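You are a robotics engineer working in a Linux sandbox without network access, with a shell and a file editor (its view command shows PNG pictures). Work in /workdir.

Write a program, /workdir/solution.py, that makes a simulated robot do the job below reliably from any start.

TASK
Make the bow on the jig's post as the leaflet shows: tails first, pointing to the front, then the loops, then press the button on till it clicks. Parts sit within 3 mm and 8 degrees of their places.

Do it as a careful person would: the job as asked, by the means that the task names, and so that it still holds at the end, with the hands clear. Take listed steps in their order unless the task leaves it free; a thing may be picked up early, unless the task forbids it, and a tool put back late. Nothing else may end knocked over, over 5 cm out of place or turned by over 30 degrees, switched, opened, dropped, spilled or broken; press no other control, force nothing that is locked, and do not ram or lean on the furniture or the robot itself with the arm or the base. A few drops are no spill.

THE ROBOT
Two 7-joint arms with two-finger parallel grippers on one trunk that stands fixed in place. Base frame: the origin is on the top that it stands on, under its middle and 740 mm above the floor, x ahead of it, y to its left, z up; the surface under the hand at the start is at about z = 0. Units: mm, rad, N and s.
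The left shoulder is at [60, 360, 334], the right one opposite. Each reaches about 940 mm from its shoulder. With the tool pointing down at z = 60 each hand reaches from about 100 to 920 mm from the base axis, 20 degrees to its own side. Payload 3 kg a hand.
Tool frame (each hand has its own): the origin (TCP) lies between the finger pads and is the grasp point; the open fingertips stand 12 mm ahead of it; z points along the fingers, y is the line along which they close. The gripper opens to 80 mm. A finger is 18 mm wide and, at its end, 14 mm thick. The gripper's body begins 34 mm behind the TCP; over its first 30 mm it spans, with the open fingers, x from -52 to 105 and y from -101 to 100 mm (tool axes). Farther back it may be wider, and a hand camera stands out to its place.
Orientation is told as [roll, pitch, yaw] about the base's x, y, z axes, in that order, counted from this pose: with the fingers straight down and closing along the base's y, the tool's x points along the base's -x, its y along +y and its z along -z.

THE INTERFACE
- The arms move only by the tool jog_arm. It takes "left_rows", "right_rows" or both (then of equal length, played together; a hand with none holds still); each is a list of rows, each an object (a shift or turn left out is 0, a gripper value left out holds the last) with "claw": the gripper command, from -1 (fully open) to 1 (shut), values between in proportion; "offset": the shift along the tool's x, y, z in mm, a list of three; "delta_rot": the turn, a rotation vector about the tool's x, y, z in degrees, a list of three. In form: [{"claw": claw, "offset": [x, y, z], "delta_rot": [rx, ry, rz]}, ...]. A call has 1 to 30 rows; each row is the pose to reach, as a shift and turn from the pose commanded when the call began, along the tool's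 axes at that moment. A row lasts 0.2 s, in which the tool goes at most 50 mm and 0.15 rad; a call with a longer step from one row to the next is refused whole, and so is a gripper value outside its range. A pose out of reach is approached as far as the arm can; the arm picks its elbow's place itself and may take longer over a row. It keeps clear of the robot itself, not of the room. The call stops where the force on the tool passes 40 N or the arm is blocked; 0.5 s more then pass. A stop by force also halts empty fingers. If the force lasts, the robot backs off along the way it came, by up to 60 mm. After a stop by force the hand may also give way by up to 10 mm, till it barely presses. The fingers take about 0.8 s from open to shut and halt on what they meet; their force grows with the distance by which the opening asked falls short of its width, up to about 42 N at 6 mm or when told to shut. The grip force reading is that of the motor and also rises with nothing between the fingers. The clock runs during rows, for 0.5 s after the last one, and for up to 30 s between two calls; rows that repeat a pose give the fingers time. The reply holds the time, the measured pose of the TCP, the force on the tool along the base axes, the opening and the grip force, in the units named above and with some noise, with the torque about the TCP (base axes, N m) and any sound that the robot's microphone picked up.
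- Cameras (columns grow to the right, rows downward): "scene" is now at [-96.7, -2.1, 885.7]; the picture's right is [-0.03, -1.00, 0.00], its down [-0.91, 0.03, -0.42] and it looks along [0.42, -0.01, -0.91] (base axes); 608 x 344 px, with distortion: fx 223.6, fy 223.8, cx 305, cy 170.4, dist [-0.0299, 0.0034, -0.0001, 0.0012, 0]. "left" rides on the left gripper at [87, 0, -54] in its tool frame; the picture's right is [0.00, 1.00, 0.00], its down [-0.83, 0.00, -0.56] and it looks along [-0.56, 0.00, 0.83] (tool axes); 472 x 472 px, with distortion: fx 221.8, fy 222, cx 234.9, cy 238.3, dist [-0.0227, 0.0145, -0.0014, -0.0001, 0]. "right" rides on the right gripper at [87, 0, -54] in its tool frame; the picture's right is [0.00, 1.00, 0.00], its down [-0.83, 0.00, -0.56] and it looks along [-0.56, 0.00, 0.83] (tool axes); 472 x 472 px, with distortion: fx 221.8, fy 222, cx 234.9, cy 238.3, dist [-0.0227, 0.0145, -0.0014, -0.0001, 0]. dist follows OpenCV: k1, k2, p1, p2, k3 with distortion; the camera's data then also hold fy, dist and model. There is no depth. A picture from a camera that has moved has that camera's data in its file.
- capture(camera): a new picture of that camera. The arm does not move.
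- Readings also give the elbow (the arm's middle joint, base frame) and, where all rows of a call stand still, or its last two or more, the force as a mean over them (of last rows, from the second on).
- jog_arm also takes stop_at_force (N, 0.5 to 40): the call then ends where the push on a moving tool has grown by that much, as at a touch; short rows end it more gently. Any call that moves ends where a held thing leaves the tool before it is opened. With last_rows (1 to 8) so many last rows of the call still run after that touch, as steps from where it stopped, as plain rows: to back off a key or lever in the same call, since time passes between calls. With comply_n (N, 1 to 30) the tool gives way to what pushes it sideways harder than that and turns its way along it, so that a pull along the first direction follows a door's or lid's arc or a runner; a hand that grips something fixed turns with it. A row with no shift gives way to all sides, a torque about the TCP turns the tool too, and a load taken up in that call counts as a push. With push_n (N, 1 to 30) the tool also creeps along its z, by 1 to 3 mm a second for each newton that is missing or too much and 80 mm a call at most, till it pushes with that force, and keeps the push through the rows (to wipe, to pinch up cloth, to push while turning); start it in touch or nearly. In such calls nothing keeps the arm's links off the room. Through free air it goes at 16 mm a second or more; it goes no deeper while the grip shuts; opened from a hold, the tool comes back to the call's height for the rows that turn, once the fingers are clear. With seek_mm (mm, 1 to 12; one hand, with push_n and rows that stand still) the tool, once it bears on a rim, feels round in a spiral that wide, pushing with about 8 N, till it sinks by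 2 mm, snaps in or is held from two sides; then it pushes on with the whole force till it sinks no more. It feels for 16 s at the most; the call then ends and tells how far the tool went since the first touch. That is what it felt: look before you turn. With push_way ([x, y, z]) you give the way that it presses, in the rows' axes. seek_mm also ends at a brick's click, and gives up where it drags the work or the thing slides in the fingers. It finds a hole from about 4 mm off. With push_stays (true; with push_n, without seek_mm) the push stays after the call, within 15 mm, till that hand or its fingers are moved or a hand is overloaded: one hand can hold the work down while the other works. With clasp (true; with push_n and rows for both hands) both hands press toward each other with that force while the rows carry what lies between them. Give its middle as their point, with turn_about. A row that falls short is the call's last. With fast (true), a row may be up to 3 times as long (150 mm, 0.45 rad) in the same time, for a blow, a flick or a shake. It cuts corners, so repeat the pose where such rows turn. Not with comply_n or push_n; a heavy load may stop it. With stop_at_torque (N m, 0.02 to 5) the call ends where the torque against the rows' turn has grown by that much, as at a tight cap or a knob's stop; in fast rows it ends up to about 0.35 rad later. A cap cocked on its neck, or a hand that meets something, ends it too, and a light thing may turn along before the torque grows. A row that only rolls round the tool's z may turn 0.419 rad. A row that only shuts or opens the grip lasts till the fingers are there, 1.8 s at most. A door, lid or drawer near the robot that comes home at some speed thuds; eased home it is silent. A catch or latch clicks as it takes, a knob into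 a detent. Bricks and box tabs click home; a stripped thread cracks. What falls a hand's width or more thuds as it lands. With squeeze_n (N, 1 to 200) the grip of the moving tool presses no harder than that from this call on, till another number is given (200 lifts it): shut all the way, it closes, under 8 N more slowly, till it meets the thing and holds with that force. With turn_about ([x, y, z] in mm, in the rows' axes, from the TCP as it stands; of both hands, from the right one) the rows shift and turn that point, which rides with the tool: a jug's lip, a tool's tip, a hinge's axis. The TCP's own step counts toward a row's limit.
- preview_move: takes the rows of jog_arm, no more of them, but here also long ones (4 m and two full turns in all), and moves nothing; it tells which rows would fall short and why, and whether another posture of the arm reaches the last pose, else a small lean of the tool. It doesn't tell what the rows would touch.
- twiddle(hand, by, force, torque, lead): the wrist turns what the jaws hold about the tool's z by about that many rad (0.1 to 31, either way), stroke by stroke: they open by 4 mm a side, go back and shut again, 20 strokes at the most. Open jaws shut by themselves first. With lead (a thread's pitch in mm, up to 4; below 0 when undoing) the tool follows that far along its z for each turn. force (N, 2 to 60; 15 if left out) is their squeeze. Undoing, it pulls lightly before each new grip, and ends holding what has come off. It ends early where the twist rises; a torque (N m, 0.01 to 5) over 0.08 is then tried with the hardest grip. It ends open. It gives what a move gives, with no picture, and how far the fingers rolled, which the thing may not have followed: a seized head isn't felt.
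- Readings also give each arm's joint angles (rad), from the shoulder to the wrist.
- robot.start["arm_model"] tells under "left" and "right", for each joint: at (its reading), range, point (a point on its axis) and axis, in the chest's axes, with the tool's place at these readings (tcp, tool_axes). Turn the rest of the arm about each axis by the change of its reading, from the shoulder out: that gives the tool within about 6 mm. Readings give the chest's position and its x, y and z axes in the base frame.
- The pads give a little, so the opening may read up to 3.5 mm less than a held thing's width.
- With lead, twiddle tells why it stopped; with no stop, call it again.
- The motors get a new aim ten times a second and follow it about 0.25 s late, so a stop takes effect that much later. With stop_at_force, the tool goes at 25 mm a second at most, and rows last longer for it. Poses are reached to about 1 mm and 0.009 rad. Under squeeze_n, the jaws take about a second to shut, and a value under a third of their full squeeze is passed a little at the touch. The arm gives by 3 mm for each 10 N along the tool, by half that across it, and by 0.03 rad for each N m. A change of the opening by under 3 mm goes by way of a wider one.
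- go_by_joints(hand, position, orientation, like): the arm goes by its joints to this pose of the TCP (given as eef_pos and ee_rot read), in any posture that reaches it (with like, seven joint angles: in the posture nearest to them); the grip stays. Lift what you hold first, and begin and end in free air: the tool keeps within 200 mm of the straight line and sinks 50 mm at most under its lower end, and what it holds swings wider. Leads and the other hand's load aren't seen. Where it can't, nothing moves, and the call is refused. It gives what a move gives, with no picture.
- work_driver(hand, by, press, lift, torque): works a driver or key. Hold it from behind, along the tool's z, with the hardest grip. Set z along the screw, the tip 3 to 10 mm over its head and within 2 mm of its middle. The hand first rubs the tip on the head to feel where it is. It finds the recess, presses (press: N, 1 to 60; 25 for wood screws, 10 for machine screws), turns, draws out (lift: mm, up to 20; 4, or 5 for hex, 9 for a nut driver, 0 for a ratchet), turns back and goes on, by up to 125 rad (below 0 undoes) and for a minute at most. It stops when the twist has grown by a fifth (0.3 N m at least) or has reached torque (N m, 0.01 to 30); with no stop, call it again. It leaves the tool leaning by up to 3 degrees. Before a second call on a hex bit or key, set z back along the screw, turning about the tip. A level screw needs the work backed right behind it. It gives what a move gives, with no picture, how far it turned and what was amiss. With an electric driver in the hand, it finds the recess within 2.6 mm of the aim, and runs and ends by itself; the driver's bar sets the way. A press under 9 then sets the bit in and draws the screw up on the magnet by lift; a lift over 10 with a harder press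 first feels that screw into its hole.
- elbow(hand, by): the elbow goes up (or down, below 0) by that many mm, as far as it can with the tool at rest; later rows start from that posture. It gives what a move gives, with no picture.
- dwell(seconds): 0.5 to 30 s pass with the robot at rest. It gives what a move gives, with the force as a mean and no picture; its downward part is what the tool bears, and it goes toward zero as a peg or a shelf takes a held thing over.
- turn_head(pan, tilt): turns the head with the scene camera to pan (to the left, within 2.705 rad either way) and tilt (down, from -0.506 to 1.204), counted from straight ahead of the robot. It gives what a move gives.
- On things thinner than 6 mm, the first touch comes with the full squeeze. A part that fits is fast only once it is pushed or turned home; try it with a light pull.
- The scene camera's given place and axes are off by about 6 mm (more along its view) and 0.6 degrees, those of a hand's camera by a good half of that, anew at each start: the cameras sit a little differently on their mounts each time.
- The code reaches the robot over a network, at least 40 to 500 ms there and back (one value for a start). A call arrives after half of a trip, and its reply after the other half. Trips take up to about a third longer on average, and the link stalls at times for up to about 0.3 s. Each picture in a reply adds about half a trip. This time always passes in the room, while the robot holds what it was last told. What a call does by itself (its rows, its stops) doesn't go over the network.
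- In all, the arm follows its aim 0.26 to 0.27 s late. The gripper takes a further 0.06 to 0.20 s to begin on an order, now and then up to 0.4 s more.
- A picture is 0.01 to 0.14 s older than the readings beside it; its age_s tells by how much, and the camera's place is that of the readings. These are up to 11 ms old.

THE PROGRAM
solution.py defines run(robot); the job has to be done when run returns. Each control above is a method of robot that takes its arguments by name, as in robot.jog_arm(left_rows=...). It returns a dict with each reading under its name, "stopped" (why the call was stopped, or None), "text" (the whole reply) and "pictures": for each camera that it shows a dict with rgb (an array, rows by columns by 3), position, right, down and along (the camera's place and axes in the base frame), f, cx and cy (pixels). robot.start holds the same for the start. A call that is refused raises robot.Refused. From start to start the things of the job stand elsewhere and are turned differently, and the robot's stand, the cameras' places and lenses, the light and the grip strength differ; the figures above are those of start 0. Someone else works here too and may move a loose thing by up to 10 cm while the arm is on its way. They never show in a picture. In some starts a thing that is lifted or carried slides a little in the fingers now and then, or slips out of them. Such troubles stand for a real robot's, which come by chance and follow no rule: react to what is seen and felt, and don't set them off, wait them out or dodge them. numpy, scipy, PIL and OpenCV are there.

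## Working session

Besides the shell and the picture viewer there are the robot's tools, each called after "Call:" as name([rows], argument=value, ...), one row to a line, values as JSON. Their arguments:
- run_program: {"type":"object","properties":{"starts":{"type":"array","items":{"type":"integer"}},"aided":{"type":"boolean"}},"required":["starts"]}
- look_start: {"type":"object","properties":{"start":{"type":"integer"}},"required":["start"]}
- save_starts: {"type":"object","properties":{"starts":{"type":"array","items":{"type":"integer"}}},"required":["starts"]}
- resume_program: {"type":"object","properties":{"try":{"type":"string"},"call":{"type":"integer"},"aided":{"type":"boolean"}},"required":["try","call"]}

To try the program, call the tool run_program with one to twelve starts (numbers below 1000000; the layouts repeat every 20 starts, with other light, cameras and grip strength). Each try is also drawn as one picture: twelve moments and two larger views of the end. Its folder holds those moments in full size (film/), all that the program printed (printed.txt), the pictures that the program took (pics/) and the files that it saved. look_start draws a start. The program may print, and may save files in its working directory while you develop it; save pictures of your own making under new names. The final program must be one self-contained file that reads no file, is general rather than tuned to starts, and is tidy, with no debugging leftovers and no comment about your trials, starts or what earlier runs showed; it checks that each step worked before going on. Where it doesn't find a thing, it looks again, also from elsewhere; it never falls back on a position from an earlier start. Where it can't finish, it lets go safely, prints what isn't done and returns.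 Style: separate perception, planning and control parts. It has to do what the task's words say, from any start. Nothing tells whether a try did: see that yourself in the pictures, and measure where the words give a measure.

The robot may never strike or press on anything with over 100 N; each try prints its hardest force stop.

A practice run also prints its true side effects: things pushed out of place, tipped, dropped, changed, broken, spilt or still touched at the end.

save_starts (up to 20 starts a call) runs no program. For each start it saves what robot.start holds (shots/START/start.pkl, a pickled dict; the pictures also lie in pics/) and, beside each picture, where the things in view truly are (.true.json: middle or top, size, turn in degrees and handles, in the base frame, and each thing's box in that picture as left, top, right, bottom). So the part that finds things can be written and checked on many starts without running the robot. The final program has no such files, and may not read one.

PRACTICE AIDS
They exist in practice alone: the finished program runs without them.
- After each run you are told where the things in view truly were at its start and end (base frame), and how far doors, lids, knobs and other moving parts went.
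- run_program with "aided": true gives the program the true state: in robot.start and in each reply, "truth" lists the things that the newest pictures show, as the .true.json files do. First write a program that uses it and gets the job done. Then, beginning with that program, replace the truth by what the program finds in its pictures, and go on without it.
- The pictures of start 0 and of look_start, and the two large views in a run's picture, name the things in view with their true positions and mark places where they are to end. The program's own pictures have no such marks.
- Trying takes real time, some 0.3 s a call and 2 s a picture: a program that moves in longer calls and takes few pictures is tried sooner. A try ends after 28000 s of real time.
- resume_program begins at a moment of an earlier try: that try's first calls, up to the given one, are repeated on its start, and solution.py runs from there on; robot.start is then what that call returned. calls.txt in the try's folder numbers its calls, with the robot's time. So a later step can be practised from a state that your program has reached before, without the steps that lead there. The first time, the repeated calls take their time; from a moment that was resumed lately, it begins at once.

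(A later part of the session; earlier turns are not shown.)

View /workdir/runs/034_start102/film.png

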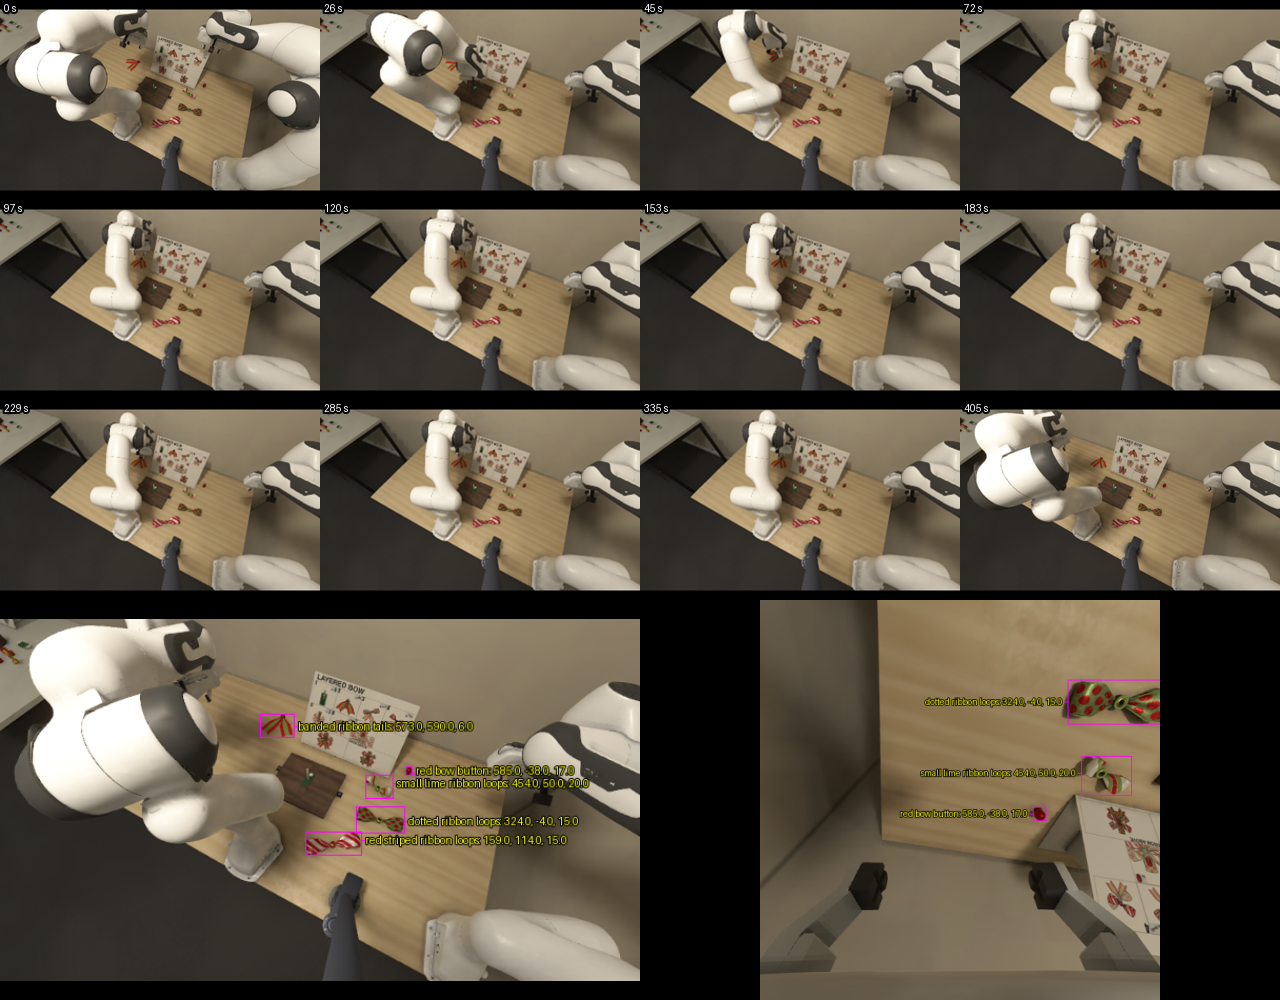

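```bash
cd /workdir; cat dev/src/a_model.py
```

```text
"""Make the layered bow: stack its ribbon parts on the jig's post and press the button on.

The file has five parts: models of the things and the hand, perception, planning, control,
and the task that ties them together. Lengths are in mm and angles in degrees; a heading is
counted from the base's x towards its y.
"""
import contextlib
import heapq
import itertools
import math
from dataclasses import dataclass, replace
from functools import cached_property, lru_cache

import cv2
import numpy as np
from scipy.optimize import least_squares, minimize
from scipy.spatial.transform import Rotation

# ======================================================================================
# Models
# ======================================================================================

SIDES = {"left": 1, "right": -1}
SHOULDERS = {"left": np.array([60.0, 360.0, 334.0]), "right": np.array([60.0, -360.0, 334.0])}
FINGERS_DOWN = np.diag([-1.0, 1.0, -1.0])

OPEN = 80.0             # widest opening of the fingers
RED, GREEN, WHITE, TAN, BARE = range(5)
HUB_RADIUS, HUB_HEIGHT = 11.0, 12.0
POST_RADIUS, POST_SHOULDER, POST_TOP = 4.0, 77.0, 91.0


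def wrap(angle, period=360.0):
    """The equivalent angle nearest to zero."""
    return (angle + period / 2) % period - period / 2


def heading_of(vector):
    return math.degrees(math.atan2(vector[1], vector[0]))


def about_z(angle):
    c, s = math.cos(math.radians(angle)), math.sin(math.radians(angle))
    return np.array([[c, -s, 0.0], [s, c, 0.0], [0.0, 0.0, 1.0]])


def about_x(angle):
    c, s = math.cos(math.radians(angle)), math.sin(math.radians(angle))
    return np.array([[1.0, 0.0, 0.0], [0.0, c, -s], [0.0, s, c]])


def about_y(angle):
    c, s = math.cos(math.radians(angle)), math.sin(math.radians(angle))
    return np.array([[c, 0.0, s], [0.0, 1.0, 0.0], [-s, 0.0, c]])


def unit(vector):
    return vector / np.linalg.norm(vector)


def at_height(point, z):
    return np.array([point[0], point[1], z], float)


def grid(*axes):
    """All combinations of the given coordinates, one to a row."""
    return np.stack(np.meshgrid(*axes, indexing="ij"), -1).reshape(-1, len(axes)).astype(float)


def span(low, high, step):
    """Evenly spread values from low to high, at most a step apart."""
    return np.linspace(low, high, max(2, math.ceil(abs(high - low) / step) + 1))


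def flat_distance(points, centre):
    return np.hypot(points[..., 0] - centre[0], points[..., 1] - centre[1])


def banded_print(along, across):
    """The ink at each place on a ribbon: along it from the hub's axis, and across it as if unpinched."""
    return np.where(np.abs(across) < 11, GREEN, RED)


def snowflake_print(along, across):
    red = np.abs(across) > 23.6
    for x, y, turn in ((20, 0, 6), (48.5, -25.5, 30), (48.5, 25.5, 30), (79, 0, 47)):
        radius, bearing = np.hypot(along - x, across - y), np.degrees(np.arctan2(across - y, along - x)) - turn
        feathered = (np.abs(wrap(bearing, 90)) < 22.5) & (radius > 8)
        red |= (radius < 15.5) & (radius * np.abs(np.radians(wrap(bearing, 45))) < np.where(feathered, 2, 0.9))
    return np.where(red, RED, TAN)


def striped_print(along, across):
    stripe = np.searchsorted([17, 24.5, 42], (along + 0.93 * across - 5.25) % 61.5)
    return np.where((stripe % 2 == 0) | (np.abs(across) > 24), RED, WHITE)


def dotted_print(along, across):
    dots = ((20, 0), (33.3, 15), (48, 0), (62, 15), (77.8, 0))
    red = np.any([np.hypot((along - x) / 6.8, (np.abs(across) - y) / 8) < 1 for x, y in dots], axis=0)
    return np.where(red, RED, GREEN)


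def lime_print(along, across):
    stripe = np.searchsorted([15.25, 24, 33, 41.75], along + 0.73 * across)
    return np.where(np.abs(across) > 18, RED, np.array([WHITE, GREEN, RED, GREEN, WHITE])[stripe])


@dataclass(frozen=True)
class Kind:
    """One part of the kit: its place in the bow as the leaflet shows it, its shape and its looks."""

    name: str
    heading: float      # in the finished bow, from the jig's own
    seat: float         # height of its underside in the finished bow
    bands: tuple        # directions in which ribbon leaves the hub, from the part's heading
    reach: float        # length of a band from the hub's axis
    half_width: float
    knee: float         # distance at which a band has its full width
    crest: float        # distance at which a band has its full height
    height: float
    hub_ink: int
    least_likeness: float   # below this correlation with its pattern, a thing is not this part
    printed: object = None
    arch: tuple = ()    # height of a band's face at the STATIONS of its length
    notch: float = 0.0
    STATIONS = (0, 0.3, 0.65, 0.78, 0.87, 0.95, 1)

    @property
    def is_loops(self):
        return self.bands == (0, 180)

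    @property
    def period(self):
        """The turn after which the part looks the same."""
        return 180.0 if self.is_loops else 360.0

    def band_half_width(self, along):
        return np.interp(along, [HUB_RADIUS, self.knee], [4.5, self.half_width])

    def band_top(self, along):
        return np.interp(along, [HUB_RADIUS, self.crest], [7.0, self.height])

    def band_face(self, along):
        return np.interp((along - HUB_RADIUS) / (self.reach - HUB_RADIUS), self.STATIONS, self.arch)


LOOP_ARCH = (6, 16.5, 26.2, 27.5, 26.7, 24, 18)
TAILS = Kind("tails", 0, 19, (152, 208), 125, 25, 60, 40, 8, RED, 0.78, banded_print,
             (6.5, 6.5, 5.6, 4.5, 3, 2, 1.5), 13)
SNOWFLAKE = Kind("snowflake loops", -60, 31, (0, 180), 100, 25, 56, 76, 30, TAN, 0.44, snowflake_print, LOOP_ARCH)
STRIPED = Kind("striped loops", 60, 43, (0, 180), 100, 25, 56, 76, 30, RED, 0.64, striped_print, LOOP_ARCH)
DOTTED = Kind("dotted loops", 0, 55, (0, 180), 90, 25, 50, 68, 30, GREEN, 0.6, dotted_print, LOOP_ARCH)
LIME = Kind("lime loops", 90, 67, (0, 180), 55, 19, 31, 39, 40, GREEN, 0.56, lime_print, (6, 22, 36, 37, 36, 34, 26))
BUTTON = Kind("button", 90, 79.5, (), 12.5, 12.5, 12.5, 12.5, 33, RED, 0.6)
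RECIPE = (TAILS, SNOWFLAKE, STRIPED, DOTTED, LIME, BUTTON)


@dataclass(frozen=True, eq=False)
class Part:
    """A part as it lies; base is the middle of its hub's underside, and tilt is its pitch and roll."""

    kind: Kind
    base: np.ndarray
    heading: float
    tilt: tuple = (0.0, 0.0)

    @cached_property
    def axes(self):
        return about_z(self.heading) @ about_y(self.tilt[0]) @ about_x(self.tilt[1])

    @property
    def on_table(self):
        return self.base[2] == 0 and not any(self.tilt)

    def is_near(self, other):
        turn = wrap(self.heading - other.heading, self.kind.period) if self.kind.bands else 0
        return np.linalg.norm(self.base - other.base) < 8 and abs(turn) < 5

    def to_world(self, local):
        return local @ self.axes.T + self.base

    def levelled(self):
        return Part(self.kind, at_height(self.base, 0), self.heading)

    def rolled_back(self, limit):
        """The part turned about its hub's middle till it is rolled by no more than the limit."""
        part, middle = replace(self, tilt=(self.tilt[0], np.clip(self.tilt[1], -limit, limit))), (0, 0, HUB_HEIGHT / 2)
        return replace(part, base=self.base + (self.axes - part.axes) @ middle)

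    def bands_top(self, points, margin, profile=Kind.band_top):
        """Height of the ribbon under each point, the ribbon being widened by the margin."""
        kind, top = self.kind, np.full(points.shape[:-1], -np.inf)
        floor = self.base[2] - (points - self.base)[..., :2] @ self.axes[:2, 2] / self.axes[2, 2]
        for band in kind.bands:
            local = (points - self.base) @ about_z(self.heading + band)
            along, across = local[..., 0], np.abs(local[..., 1])
            inside = ((along > HUB_RADIUS - 1) & (along < kind.reach + margin)
                      & (across < kind.band_half_width(along) + 1.1 * margin))
            top = np.where(inside, floor + profile(kind, along + margin), top)
        return top

    def top(self, points, margin):
        hub_top = self.base[2] + (HUB_HEIGHT if self.kind.bands else self.kind.height)
        on_hub = flat_distance(points, self.base) < HUB_RADIUS + 1.5 + margin
        return np.maximum(self.bands_top(points, margin), np.where(on_hub, hub_top, -np.inf))

    def solids(self):
        """The part as convex solids, each given by its corners."""
        kind = self.kind
        rim = np.array([about_z(turn) @ (HUB_RADIUS + 1, 0, 0) for turn in range(0, 360, 30)])
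        solids = [np.vstack([rim, rim + (0, 0, HUB_HEIGHT if kind.bands else kind.height)])]
        stations = np.array([HUB_RADIUS, kind.knee, kind.crest, kind.reach])
        for band in kind.bands:
            corners = [(along, side * kind.band_half_width(along), level * kind.band_top(along))
                       for along, side, level in itertools.product(stations, (-1, 1), (0, 1))]
            solids.append(np.array(corners) @ about_z(band).T)
        return [self.to_world(solid) for solid in solids]

    def underside(self):
        points = [grid([-9, 0, 9], [-9, 0, 9], [0])]
        for band in self.kind.bands:
            strip = grid(span(20, self.kind.reach, 10), span(-1, 1, 0.4), [0])
            strip[:, 1] *= self.kind.band_half_width(strip[:, 0])
            points.append(strip @ about_z(band).T)
        return self.to_world(np.vstack(points))


@dataclass(frozen=True, eq=False)
class Column:
    """An upright cylinder: the post, an arm's base or the head's mast."""

    centre: np.ndarray
    radius: float
    height: float

    def top(self, points, margin):
        inside = flat_distance(points, self.centre) < self.radius + margin
        return np.where(inside, self.height, -np.inf)


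@dataclass(frozen=True, eq=False)
class Board:
    """The jig's board, placed by the foot of its post; a tab at each side screws it down."""

    centre: np.ndarray
    heading: float
    FRONT, BACK, HALF_WIDTH, HEIGHT = -125.0, 90.0, 130.0, 18.0
    TAB_LENGTH, TAB_HALF_WIDTH, TAB_HEIGHT = 24.0, 12.0, 6.0

    def to_world(self, local):
        return local @ about_z(self.heading).T + self.centre

    def solids(self):
        return [self.to_world(grid([self.FRONT, self.BACK], [-self.HALF_WIDTH, self.HALF_WIDTH], [0, self.HEIGHT]))]

    def top(self, points, margin):
        local = (points - self.centre) @ about_z(self.heading)
        back, beside = local[..., 0], np.abs(local[..., 1]) - self.HALF_WIDTH - margin
        on_board = (back > self.FRONT - margin) & (back < self.BACK + margin) & (beside < 0)
        on_tab = (np.abs(back) < self.TAB_HALF_WIDTH + margin) & (beside < self.TAB_LENGTH)
        return np.select([on_board, on_tab], [self.HEIGHT, self.TAB_HEIGHT], -np.inf)


@dataclass(frozen=True, eq=False)
class Leaflet:
    """The leaflet leans back from its foot, towards its heading."""

    foot: np.ndarray
    heading: float
    HALF_WIDTH, HEIGHT, DEPTH, RISE = 210.0, 265.0, 195.0, math.tan(math.radians(60))

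    def to_world(self, local):
        return local @ about_z(self.heading).T + self.foot

    def solids(self):
        section = ((0, 0), (self.HEIGHT / self.RISE, self.HEIGHT), (self.DEPTH, 0))
        return [self.to_world(np.array([(x, side * self.HALF_WIDTH, z) for x, z in section for side in (-1, 1)]))]

    def top(self, points, margin):
        local = (points - self.foot) @ about_z(self.heading)
        back = local[..., 0] + margin
        inside = ((back > 0) & (back < self.DEPTH + 2 * margin)
                  & (np.abs(local[..., 1]) < self.HALF_WIDTH + margin))
        return np.where(inside, np.minimum(4 + back * self.RISE, self.HEIGHT), -np.inf)


@dataclass(frozen=True, eq=False)
class Pose:
    """A hand's pose. The hand's body leans towards the yaw, which is not wrapped."""

    tcp: np.ndarray
    yaw: float
    lean: float
    roll: float = 0.0

    @staticmethod
    def from_axes(tcp, axes):
        roll, lean, yaw = Rotation.from_matrix(axes @ FINGERS_DOWN).as_euler("xyz", degrees=True)
        return Pose(tcp, yaw, lean, roll)

    @staticmethod
    def putting(tool_point, place, yaw, lean):
        """The pose in which a point given in the tool's frame lies at that place."""
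        return Pose(place - Pose(place, yaw, lean).axes @ tool_point, yaw, lean)

    @cached_property
    def axes(self):
        return about_z(self.yaw) @ about_y(self.lean) @ about_x(self.roll) @ FINGERS_DOWN

    @property
    def wrist(self):
        return self.to_world(np.array([0.0, 0.0, -207.0]))

    def to_world(self, local):
        return local @ self.axes.T + self.tcp

    def to_tool(self, points):
        return (points - self.tcp) @ self.axes

    def shifted(self, x=0.0, y=0.0, z=0.0):
        return replace(self, tcp=self.tcp + (x, y, z))

    def towards(self, other, share):
        return Pose(self.tcp + share * (other.tcp - self.tcp),
                    self.yaw + share * (other.yaw - self.yaw),
                    self.lean + share * (other.lean - self.lean),
                    self.roll + share * (other.roll - self.roll))


def hand_blocks(opening):
    """The hand as boxes in the tool's frame, each as its ranges of x, y and z."""
    blocks = [((-18, 18), (-96, 96), (-42, -34)), ((-22, 22), (-102, 102), (-62, -42)),
              ((-28, 28), (-102, 102), (-112, -62)), ((-52, -27), (-17, 17), (-83, -46)),
              ((82, 108), (-20, 20), (-84, -50)), ((100, 113), (-20, 20), (-78, -62)),
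              ((30, 82), (-10, 10), (-98, -72)), ((-28, 28), (-104, 104), (-160, -112)),
              ((-52, 52), (-52, 52), (-285, -112))]
    for side in (-1, 1):
        blocks += [((-9, 9), (side * opening / 2, side * (opening / 2 + 14)), (-6, 12)),
                   ((-10, 10), (side * (opening / 2 + 3), side * (opening / 2 + 21)), (-18, -6)),
                   ((-11, 11), (side * (opening / 2 + 10), side * (opening / 2 + 27)), (-34, -18))]
    return blocks


@lru_cache(maxsize=None)
def hand_points(opening, step):
    """Points on the hand's surface; they lie farther apart far from the fingers."""
    clouds = []
    for block in hand_blocks(opening):
        spacing = step * (0.6 if block[2][0] > -35 else 1 if block[2][1] > -60 else 2.5)
        cloud = grid(*(span(low, high, spacing) for low, high in block))
        clouds.append(cloud[((cloud == cloud.min(0)) | (cloud == cloud.max(0))).any(1)])
    return np.vstack(clouds)


class World:
    """What is known of the things on the table."""

    def __init__(self):
        self.board = self.leaflet = self.post = None
        self.loose = {}
        self.stacked = {}
        self.first_places = []      # where the parts lay at first, and so where there is table

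    def seated(self, kind, turn=0.0, lift=0.0):
        """A part of that kind in its place on the post, or so much turned from it and above it."""
        return Part(kind, at_height(self.post.centre, kind.seat + lift), self.board.heading + kind.heading + turn)

    def turn_needed(self, part):
        return wrap(self.seated(part.kind).heading - part.heading, part.kind.period)

    @property
    def tall_things(self):
        return [thing for thing in (self.leaflet, self.post, *self.stacked.values()) if thing]

    def others(self, kind):
        parts = [*self.loose.values(), *self.stacked.values()]
        return [part for part in parts if part.kind is not kind]
```

```bash
cd /workdir; cat dev/src/c_plan.py
```

```text
# ======================================================================================
# Planning
# ======================================================================================

HOVER = 55.0            # height above a grasp from which the hand looks and goes down
POST_GAP = 9.0          # gap between the post's top and a part held over it
TRAVEL_FLOOR = 52.0     # whatever travels stays above any part that lies on the table
BASE_GUARD = 106.0      # the robot keeps its hands this far from the arms' base axes
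UPPER_ARM, FOREARM, WRIST_OFFSET, FOREARM_KINK = 326.6, 392.8, 88.0, 0.2117
FOREARM_BALLS = np.vstack([grid([-76, -25, 25, 76], [0]), grid([-62, 62], [70, 140]), grid([-30, 30], [210])])
BALL = np.array([unit(way) for way in grid(*[(-1, 0, 1)] * 3) if way.any() and way[2] < 1])
EASY_COST, HARD_COST = 45.0, 75.0
HAND_ROLLS = (27, 15, 5)    # the hand follows a part's roll so far; the shutting pads right the rest
ROBOT_COLUMNS = [Column(SHOULDERS["left"], 80, 2000), Column(SHOULDERS["right"], 80, 2000),
                 Column(np.zeros(3), 60, 2000)]


@dataclass(frozen=True)
class Margin:
    """How far a hand keeps from other things; below zero it may touch, as it feels its way down."""

    beside: float
    above: float
    ground: float       # above the table and the board


ROOMY, TIGHT = Margin(7, 3, 1), Margin(3, -1, -2)


@dataclass(frozen=True)
class Grasp:
    """A way to hold a part: on its hub, or across one of its bands to shift it.

    A grasp of no width is the shut fingers set beside the hub, to slide the part along.
    """

    twist: float            # the hand's yaw less the part's heading
    lean: float
    anchor: tuple           # the point between the fingertips, in the part's frame
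    width: float
    cost: float
    aside: float = 0.0      # how far the anchor is off the middle between the open fingers

    @property
    def on_hub(self):
        return self.anchor[:2] == (0, 0)

    @property
    def opening(self):
        return self.width + 14 if self.width else 0.0

    @property
    def release(self):
        return self.width + 7

    def pose(self, side, part):
        """The hand's pose when it holds the part so; the pads' lowest edge is at the anchor."""
        offset = 6 * float(np.clip(self.lean / 30, -1, 1))
        rise = (9 - abs(offset)) * math.sin(math.radians(abs(self.lean)))
        local = Pose.putting(np.array([-offset, self.aside, 12]), np.add(self.anchor, (0, 0, rise)), self.twist, self.lean)
        if any(part.tilt):
            return wound(side, Pose.from_axes(part.to_world(local.tcp), part.axes @ local.axes))
        return wound(side, Pose(part.to_world(local.tcp), part.heading + self.twist, self.lean))


@dataclass(frozen=True, eq=False)
class Hold:
    """A part in the hand, as it lay when the hand was in that pose."""

    side: str
    pose: Pose
    part: Part

    @property
    def load(self):
        return self.pose.to_tool(self.part.underside())

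    def carried_to(self, pose):
        """The part when the hand is in that pose, and holds it upright."""
        axes = pose.axes @ self.pose.axes.T @ self.part.axes
        return Part(self.part.kind, pose.to_world(self.pose.to_tool(self.part.base)), heading_of(axes[:, 0]))

    def centred(self):
        """The same hold, with the hub midway between the pads."""
        return replace(self, part=replace(self.part, base=self.pose.to_world(self.pose.to_tool(self.part.base) * (1, 0, 1))))

    def pose_for(self, goal):
        turn = goal.axes @ self.part.axes.T
        return wound(self.side, Pose.from_axes(goal.base + turn @ (self.pose.tcp - self.part.base), turn @ self.pose.axes))


@dataclass(frozen=True, eq=False)
class Plan:
    """Take the part with this hand and grasp, and bring it to the goal."""

    side: str
    grasp: Grasp
    part: Part
    goal: Part
    onto_post: bool
    cost: float

    @property
    def grip(self):
        return self.grasp.pose(self.side, self.part)

    @property
    def descent(self):
        """The height from which the part comes straight down to its goal."""
        return POST_TOP + POST_GAP - self.goal.base[2] if self.onto_post else HOVER

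    def repeats(self, other):
        return ((self.side, self.grasp, self.onto_post) == (other.side, other.grasp, other.onto_post)
                and self.part.is_near(other.part) and abs(wrap(self.grip.yaw - other.grip.yaw)) < 10)

    def updated(self, part):
        """The same plan for the part as it was seen anew; any heading will do for a round one."""
        return replace(self, part=part if part.kind.bands else replace(part, heading=self.part.heading))


def hub_grasps(kind):
    """The grasps fit for threading. Leaning lets the palm pass the post and shows the eyelet."""
    if kind is BUTTON:
        return [Grasp(twist, lean, (0, 0, 11), 24, 0.3 * abs(lean - 15))
                for twist in (0, 180) for lean in (-15, 0, 15, 30)]
    best_lean = 40 if kind is TAILS else 25
    return [Grasp(flip + turn, lean, (0, 0, 2), 22, 0.5 * abs(turn) + 0.5 * abs(lean - best_lean))
            for flip in (0, 180) for turn in (0, 10, -10, 20, -20, 30, -30, 45, -45)
            for lean in (-12, 0, 10, 18, 25, 30, 35, 40, 45)]


def band_grasps(kind):
    """Grasps across a band, for a part whose hub is out of reach."""
    return [Grasp(band + flip, lean, tuple(about_z(band) @ (0.74 * kind.reach, 0, 2)), 2 * kind.half_width, 45 + 0.2 * lean)
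            for band, flip, lean in itertools.product(kind.bands, (0, 180), (0, 25, 35, 45))]


def cramped_grasps(kind):
    """Grasps for a part in a tight place: high on its hub, or with one finger close by it."""
    return [replace(grasp, anchor=(0, 0, grasp.anchor[2] + lift), aside=aside, cost=grasp.cost + lift + abs(aside))
            for grasp, lift, aside in itertools.product(hub_grasps(kind), (0, 5), (0, -5, 5))
            if grasp.lean in (0, 18, 30) and (lift or aside)]


class Posture:
    """How an arm stands when its hand is in that pose and its elbow is up."""

    def __init__(self, side, pose):
        tool, arm = pose.axes, pose.wrist - SHOULDERS[side]
        self.fingers, self.forearm = tool[:, 2], unit(at_height(arm, 0))
        for _ in range(3):
            self.offset = unit(self.forearm - (self.forearm @ self.fingers) * self.fingers)
            joint = arm - WRIST_OFFSET * self.offset
            self.stretch, outwards = math.hypot(*joint), unit(at_height(joint, 0))
            cosine = (FOREARM ** 2 + self.stretch ** 2 - UPPER_ARM ** 2) / (2 * FOREARM * self.stretch)
            pitch = math.asin(joint[2] / self.stretch) - math.acos(min(1.0, cosine)) - FOREARM_KINK
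            self.forearm = at_height(outwards * math.cos(pitch), math.sin(pitch))
        below = at_height(outwards * math.sin(pitch), -math.cos(pitch))
        self.joint = SHOULDERS[side] + joint
        self.bend = math.degrees(math.atan2(self.fingers @ below, self.fingers @ self.forearm))
        rough = pose.yaw - heading_of(arm)
        exact = -heading_of((-self.offset @ tool[:, 0], self.offset @ tool[:, 1]))
        self.turn = rough + wrap(exact - rough) + 45 * SIDES[side]

    @property
    def awkwardness(self):
        """Grows as the arm nears the end of a joint's range."""
        stretch, turn = self.stretch, abs(self.turn)
        return (0.3 * max(0, stretch - 610) + 0.5 * max(0, 255 - stretch) + 1.0 * max(0, 225 - stretch)
                + 1.2 * max(0, 15 - self.bend) + 0.03 * turn + 0.8 * max(0, turn - 130))

    @property
    def points(self):
        """Points on the wrist's housing and the forearm, which may bulge to either side."""
        sideways = np.cross(self.fingers, self.offset)
        centres = self.joint + FOREARM_BALLS @ np.array([sideways, -self.forearm])
        return (centres[:, None] + 56 * BALL).reshape(-1, 3)


def wound(side, pose):
    """The same pose, with the yaw that the wrist reaches without passing its stop."""
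    turn = Posture(side, pose).turn
    return replace(pose, yaw=pose.yaw + wrap(turn) - turn)


def base_distance(points):
    return min(flat_distance(points, shoulder).min() for shoulder in SHOULDERS.values())


def strain(side, pose):
    """How hard the pose is for that arm; infinite where it is out of reach."""
    posture = Posture(side, pose)
    if not 170 < posture.stretch < 712 or posture.bend < -25 or abs(posture.turn) > 168:
        return math.inf
    gap = base_distance(pose.to_world(hand_points(OPEN, 30))) - BASE_GUARD
    return posture.awkwardness + 0.8 * max(0, 15 - gap) if gap > 0 else math.inf


def lift_needed(points, obstacles, floor):
    """How far the points must rise to be clear; obstacles are (top function, margin, headroom)."""
    top = np.full(points.shape[:-1], floor)
    for top_of, margin, headroom in obstacles:
        top = np.maximum(top, top_of(points, margin) + headroom)
    return (top - points[..., 2]).max(-1)


def arm_fits(world, side, pose):
    """Whether the wrist and the hand's body keep well clear of the leaflet and the bow."""
    hand = hand_points(OPEN, 18)
    points = np.vstack([Posture(side, pose).points, pose.to_world(hand[hand[:, 2] < -100])])
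    obstacles = [(thing.top, 14, 8) for thing in world.tall_things]
    return lift_needed(points, obstacles, 45.0) <= 0


def hand_fits(world, side, grasp, part, margin):
    """Whether the open hand can come down round a part that lies loose, that far from other things."""
    pose = grasp.pose(side, part)
    obstacles = [(thing.top, margin.beside, margin.above) for thing in (world.leaflet, world.post, *world.others(part.kind))]
    obstacles += [(world.board.top, margin.beside - 2, margin.ground), (part.bands_top, 0.5, 0.5)]
    return arm_fits(world, side, pose) and all(
        lift_needed(pose.to_world(hand_points(opening, 6)), obstacles, margin.ground) <= 0
        for opening in ((grasp.opening, grasp.width) if grasp.on_hub else (grasp.opening,)))


def drop_onto_seat(world, side, grasp, goal):
    """How far above its seat the hand has to let the part go; what it touches below turns easily."""
    pose = grasp.pose(side, goal)
    if not arm_fits(world, side, pose):
        return math.inf
    gap = 2.5 if goal.kind.is_loops else 0.0
    obstacles = [(world.post.top, 2.5, 2), (world.leaflet.top, ROOMY.beside, ROOMY.above)]
    obstacles += [(other.top, 0.5, gap) for other in world.stacked.values() if other.kind is not goal.kind]
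    return max(gap, lift_needed(pose.to_world(hand_points(grasp.release, 6)), obstacles, 0.0))


def ways_to_pick(world, part, grasps):
    """Each (cost, side, grasp, part) with which a hand can take the part from where it lies."""
    turned = ([part.rolled_back(limit) for limit in {min(abs(part.tilt[1]), limit) for limit in HAND_ROLLS}]
              if part.kind.bands else [replace(part, heading=heading) for heading in range(0, 180, 15)])
    for side, lying, grasp in itertools.product(SIDES, turned, grasps):
        crossing = max(0.0, (world.post.centre[1] - part.base[1]) * SIDES[side])
        grip = grasp.pose(side, lying)
        cost = (grasp.cost + max(strain(side, grip), strain(side, grip.shifted(z=HOVER)))
                + 0.1 * crossing + 2 * abs(lying.tilt[1] - part.tilt[1]))
        if cost < math.inf:
            yield cost, side, grasp, lying


class Planner:
    """Finds the plans for one kind of part, best first."""

    def __init__(self, world, kind):
        self.world, self.kind = world, kind
        self.seatings = {}

    def ways_to_seat(self, side, grasp):
        """Each (cost, goal) with which a part held in that grasp can be put on the post."""
        if (side, grasp) not in self.seatings:
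            kind, ways = self.kind, []
            usable = kind is not TAILS or abs(grasp.twist) < 90
            longest_drop = 13.0 if kind.is_loops else 2.0
            for turn in ((0,) if kind is TAILS else (0, 180)) if usable else ():
                goal = self.world.seated(kind, turn)
                cost = strain(side, grasp.pose(side, goal))
                drop = drop_onto_seat(self.world, side, grasp, goal) if cost < math.inf else math.inf
                if drop <= longest_drop:
                    ways.append((cost + 1.5 * drop, self.world.seated(kind, turn, drop)))
            self.seatings[side, grasp] = ways
        return self.seatings[side, grasp]

    def direct_plans(self, part, margin, dearest=math.inf):
        plans = []
        for cost, side, grasp, lying in ways_to_pick(self.world, part, hub_grasps(self.kind)):
            for extra, goal in self.ways_to_seat(side, grasp):
                swing = abs(grasp.pose(side, goal).yaw - grasp.pose(side, lying).yaw)
                plans.append(Plan(side, grasp, lying, goal, True, cost + extra + 0.04 * swing))
        for plan in sorted(plans, key=lambda plan: plan.cost):
            if plan.cost <= dearest and hand_fits(self.world, plan.side, plan.grasp, plan.part, margin):
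                yield plan

    def is_free(self, spot, gap):
        """Whether the part could lie there: on the table among the other things, touching none."""
        world, others = self.world, self.world.others(self.kind)
        landmarks = [world.loose[self.kind].base, *world.first_places, *SHOULDERS.values(),
                     *world.leaflet.to_world(grid([0], [-Leaflet.HALF_WIDTH, Leaflet.HALF_WIDTH], [0]))]
        table = cv2.convexHull(np.float32(landmarks)[:, :2].copy())
        if cv2.pointPolygonTest(table, (spot.base[0], spot.base[1]), True) < -50:
            return False
        obstacles = [(thing.top, gap, 0) for thing in (world.leaflet, world.board, *ROBOT_COLUMNS, *others)]
        return lift_needed(spot.underside(), obstacles, 0.0) <= 0

    def is_handy(self, spot):
        return next(self.direct_plans(spot, ROOMY, EASY_COST), None) is not None

    def free_spots(self, part):
        """Places near the part where it could be put down, the nearest first."""
        shifts = grid(span(-240, 240, 40), span(-240, 240, 40), np.arange(-180, 180, 30) if self.kind.bands else [0])
        for x, y, turn in sorted(shifts, key=lambda shift: math.hypot(*shift[:2]) + 0.4 * abs(shift[2])):
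            spot = Part(self.kind, at_height(part.base + (x, y, 0), 0.0), part.heading + turn)
            if base_distance(spot.base) > 220 and self.is_free(spot, 18):
                yield spot

    def shifting_plans(self, part, margin, grasps):
        """Plans that put the part down where it is easy to take for the post."""
        ways = sorted(ways_to_pick(self.world, part, grasps), key=lambda way: way[0])
        picks = list(itertools.islice((way for way in ways if hand_fits(self.world, *way[1:], margin)), 40))
        for spot in filter(self.is_handy, itertools.islice(self.free_spots(part), 150 if picks else 0)):
            plans = [Plan(side, grasp, lying, goal, False, cost + strain(side, grasp.pose(side, goal)))
                     for cost, side, grasp, lying in picks
                     for goal in [replace(spot, heading=spot.heading + lying.heading - part.heading)]]
            plans = (plan for plan in sorted(plans, key=lambda plan: plan.cost) if plan.cost < HARD_COST + 30
                     and hand_fits(self.world, plan.side, plan.grasp, plan.goal, ROOMY))
            yield from itertools.islice(plans, 2)

    def sliding_plans(self, part, margin):
        """Plans that slide a part out of a corner, with the shut fingers behind its hub."""
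        for distance in (40, 60, 80) if self.kind.bands else ():
            plans = []
            for way, flip, lean, side in itertools.product(range(0, 360, 15), (0, 180), (15, 30), SIDES):
                x, y, _ = about_z(way) @ (-HUB_RADIUS - 13, 0, 0)
                grasp = Grasp(way + flip, -lean if flip else lean, (x, y, 6), 0, 0)
                goal = replace(part, base=part.to_world(about_z(way) @ (distance, 0, 0)))
                cost = sum(strain(side, grasp.pose(side, place)) for place in (part, goal))
                plans.append(Plan(side, grasp, part, goal, False, cost + 20 * abs(math.cos(math.radians(way)))))
            for plan in sorted((plan for plan in plans if plan.cost < math.inf), key=lambda plan: plan.cost):
                places = [replace(part, base=base) for base in np.linspace(part.base, plan.goal.base, 5)]
                if (all(self.is_free(place, margin.beside) for place in places[2:])
                        and all(hand_fits(self.world, plan.side, plan.grasp, place, margin) for place in places)
                        and self.is_handy(plan.goal)):
                    yield plan

    def plans(self, part):
        """Straight to the post if that is easy, else by way of a better place; never straight if it lies askew."""
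        for margin in (ROOMY, TIGHT) if part.on_table else (TIGHT,):
            grasps = (hub_grasps, band_grasps) if margin is ROOMY else (hub_grasps, cramped_grasps, band_grasps)
            sorts = [*(self.shifting_plans(part, margin, grasps_of(self.kind)) for grasps_of in grasps),
                     self.sliding_plans(part.levelled(), margin)]
            if part.on_table:
                sorts = [self.direct_plans(part, margin, HARD_COST), *sorts, self.direct_plans(part, margin)]
            for plans in sorts:
                yield from itertools.islice(plans, 12)


class Router:
    """Finds paths from start to goal, up and over whatever is in the way."""

    SHARES = np.linspace(0, 1, 21)
    DETOURS = [np.zeros(3)] + [about_z(way) @ (size, 0, 0) for size in (60, 140) for way in range(0, 360, 45)]
    TURNING_PHASES = ((0, 1), (0, 0.6), (0.4, 1), (0.3, 0.7))

    def __init__(self, world, side, start, goal, load=None):
        self.side, self.start, self.goal, self.load = side, start, goal, load
        self.hand = hand_points(OPEN, 18)
        self.obstacles = [(thing.top, 14, 12) for thing in (world.post, *world.stacked.values()) if thing]
        self.obstacles += [(world.leaflet.top, 24, 15)] if world.leaflet else []
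        self.guard = min(BASE_GUARD + 10, *(base_distance(pose.to_world(self.hand)) for pose in (start, goal)))

    def paths(self):
        """The paths, best first; each is worked out only when its least possible cost comes up."""
        ends = [Posture(self.side, pose).awkwardness for pose in (self.start, self.goal)]
        least = max(self.start.tcp[2], self.goal.tcp[2]) + max(ends)
        straight = self.start.tcp[:2] + self.SHARES[:, None] * (self.goal.tcp - self.start.tcp)[:2]
        queue = []
        for detour, phase, upright in itertools.product(self.DETOURS, self.TURNING_PHASES, (False, True)):
            way = straight + np.sin(np.pi * self.SHARES)[:, None] * detour[:2]
            cost = (0.25 * np.linalg.norm(np.diff(way, axis=0), axis=1).sum() + 10 * (1 - phase[1] + phase[0])
                    + upright * (5 if self.load is None else 40))
            heapq.heappush(queue, (cost + least, len(queue), (way, phase, upright), None))
        while queue:
            cost, rank, shape, path = heapq.heappop(queue)
            if path is None:
                extra, path = self.lay_out(*shape)
                heapq.heappush(queue, (cost - least + extra, rank, shape, path))
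            else:
                yield path

    def choices(self):
        """A few good paths that differ from each other."""
        return itertools.islice(self.paths(), 0, 15, 3)

    def lay_out(self, way, phase, upright):
        """The poses along that way over the table, and what their height and posture cost."""
        turned = np.interp(self.SHARES, phase, (0, 1))
        leaning = np.interp(self.SHARES, (0, 0.25, 0.75, 1), (1, not upright, not upright, 1))
        poses = [Pose(at_height(place, 0), pose.yaw, pose.lean * share, pose.roll) for place, share, pose
                 in zip(way, leaning, (self.start.towards(self.goal, share) for share in turned))]
        points = np.array([pose.to_world(self.hand) for pose in poses])
        cost = 20 * max(0, self.guard - 1 - base_distance(points))
        need = lift_needed(points, self.obstacles, TRAVEL_FLOOR)
        if self.load is not None:
            points = np.array([pose.to_world(self.load) for pose in poses])
            cost += 20 * max(0, *(column.radius + 15 - flat_distance(points, column.centre).min()
                                  for column in ROBOT_COLUMNS))
            need = np.maximum(need, lift_needed(points, self.obstacles, TRAVEL_FLOOR))
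        height = max(self.start.tcp[2], self.goal.tcp[2])
        points = np.array([Posture(self.side, pose.shifted(z=height)).points - (0, 0, height) for pose in poses])
        need = np.maximum(need, lift_needed(points, self.obstacles, TRAVEL_FLOOR))
        need = np.max([need, np.r_[need[1:], 0], np.r_[0, need[:-1]]], axis=0)
        need[0], need[-1] = max(need[0], self.start.tcp[2]), max(need[-1], self.goal.tcp[2])
        heights = np.minimum(np.maximum.accumulate(need), np.maximum.accumulate(need[::-1])[::-1])
        heights = np.max(heights - 400 * np.abs(self.SHARES - self.SHARES[:, None]), axis=1)
        path = [pose.shifted(z=z) for pose, z in zip(poses, heights)] + [self.goal]
        cost += heights.max() + max(Posture(self.side, pose).awkwardness for pose in (self.start, *path[1::2]))
        return cost, path


def errands(world, plan):
    """Ways to carry out a plan from the pose over the part, for asking whether the arm can."""
    hover, end = plan.grip.shifted(z=HOVER), plan.grasp.pose(plan.side, plan.goal)
    load = Hold(plan.side, plan.grip, plan.part).load
    for carry in Router(world, plan.side, hover, end.shifted(z=plan.descent), load).choices():
        yield [hover, plan.grip, hover, *carry, end]


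def turning_grasps(world, part):
    """Each (side, grasp) with which a hand can turn a part that is on the post, the best first."""
    ends, ways = (part, replace(part, heading=part.heading + world.turn_needed(part))), []
    for side, grasp in itertools.product(SIDES, hub_grasps(part.kind)):
        cost = grasp.cost + max(strain(side, grasp.pose(side, end)) for end in ends)
        if cost < math.inf and (part.kind is not TAILS or abs(grasp.twist) < 90):
            short = max(drop_onto_seat(world, side, replace(grasp, width=grasp.width + 7), end) for end in ends)
            if short < 7.5:
                ways.append((cost + 4 * short, side, replace(grasp, anchor=(0, 0, grasp.anchor[2] + short))))
    return [way[1:] for way in sorted(ways, key=lambda way: way[0])]


def lookout(side, place, height, yaw=0.0, lean=24.0):
    """A pose from which the hand's camera looks nearly straight down on that place."""
    return wound(side, Pose(at_height(place, height) + about_z(yaw) @ (0.17 * height, 0, 0), yaw, lean))


def lookouts(world, place, height):
    """Each (side, pose) from which a hand can look down on that place, the easiest first."""
    ways = [(strain(side, pose) + 0.1 * abs(yaw) + 0.4 * (24 - lean) + 0.1 * max(0, -place[1] * SIDES[side]), side, pose)
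            for side, yaw, lean in itertools.product(SIDES, range(-150, 181, 30), (24, 10))
            for pose in [lookout(side, place, height, yaw, lean)] if is_clear(world, side, pose)]
    return [way[1:] for way in sorted(ways, key=lambda way: way[0]) if way[0] < math.inf]


def is_clear(world, side, pose):
    obstacles = [(thing.top, 20, 15) for thing in world.tall_things]
    return arm_fits(world, side, pose) and lift_needed(pose.to_world(hand_points(OPEN, 18)), obstacles, TRAVEL_FLOOR) <= 0


def post_lookouts(world, side):
    """Two poses, a quarter turn apart, with the post's tip close before the hand's camera."""
    place = at_height(world.post.centre, POST_TOP + 35)
    pairs = [[wound(side, Pose(place, yaw + turn, 10.0)) for turn in (-45, 45)] for yaw in range(-90, 91, 15)]
    return min(pairs, key=lambda pair: sum(strain(side, pose) + 1000 * (not arm_fits(world, side, pose)) for pose in pair))


def parking(world, side, busy_y):
    """A pose out of the way of the other arm, which works at that y and on its own side of it."""
    sign, shoulder, middle = SIDES[side], SHOULDERS[side], world.board.centre[1]
    sideways = np.clip(sign * (np.clip(busy_y, middle - 300, middle + 300) - shoulder[1]) + 400, -80, 310)
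    heading = sign * math.degrees(math.asin(sideways / 380))
    return Pose(at_height(shoulder + about_z(heading) @ (380, 0, 0), 340.0), heading, 0.0)
```

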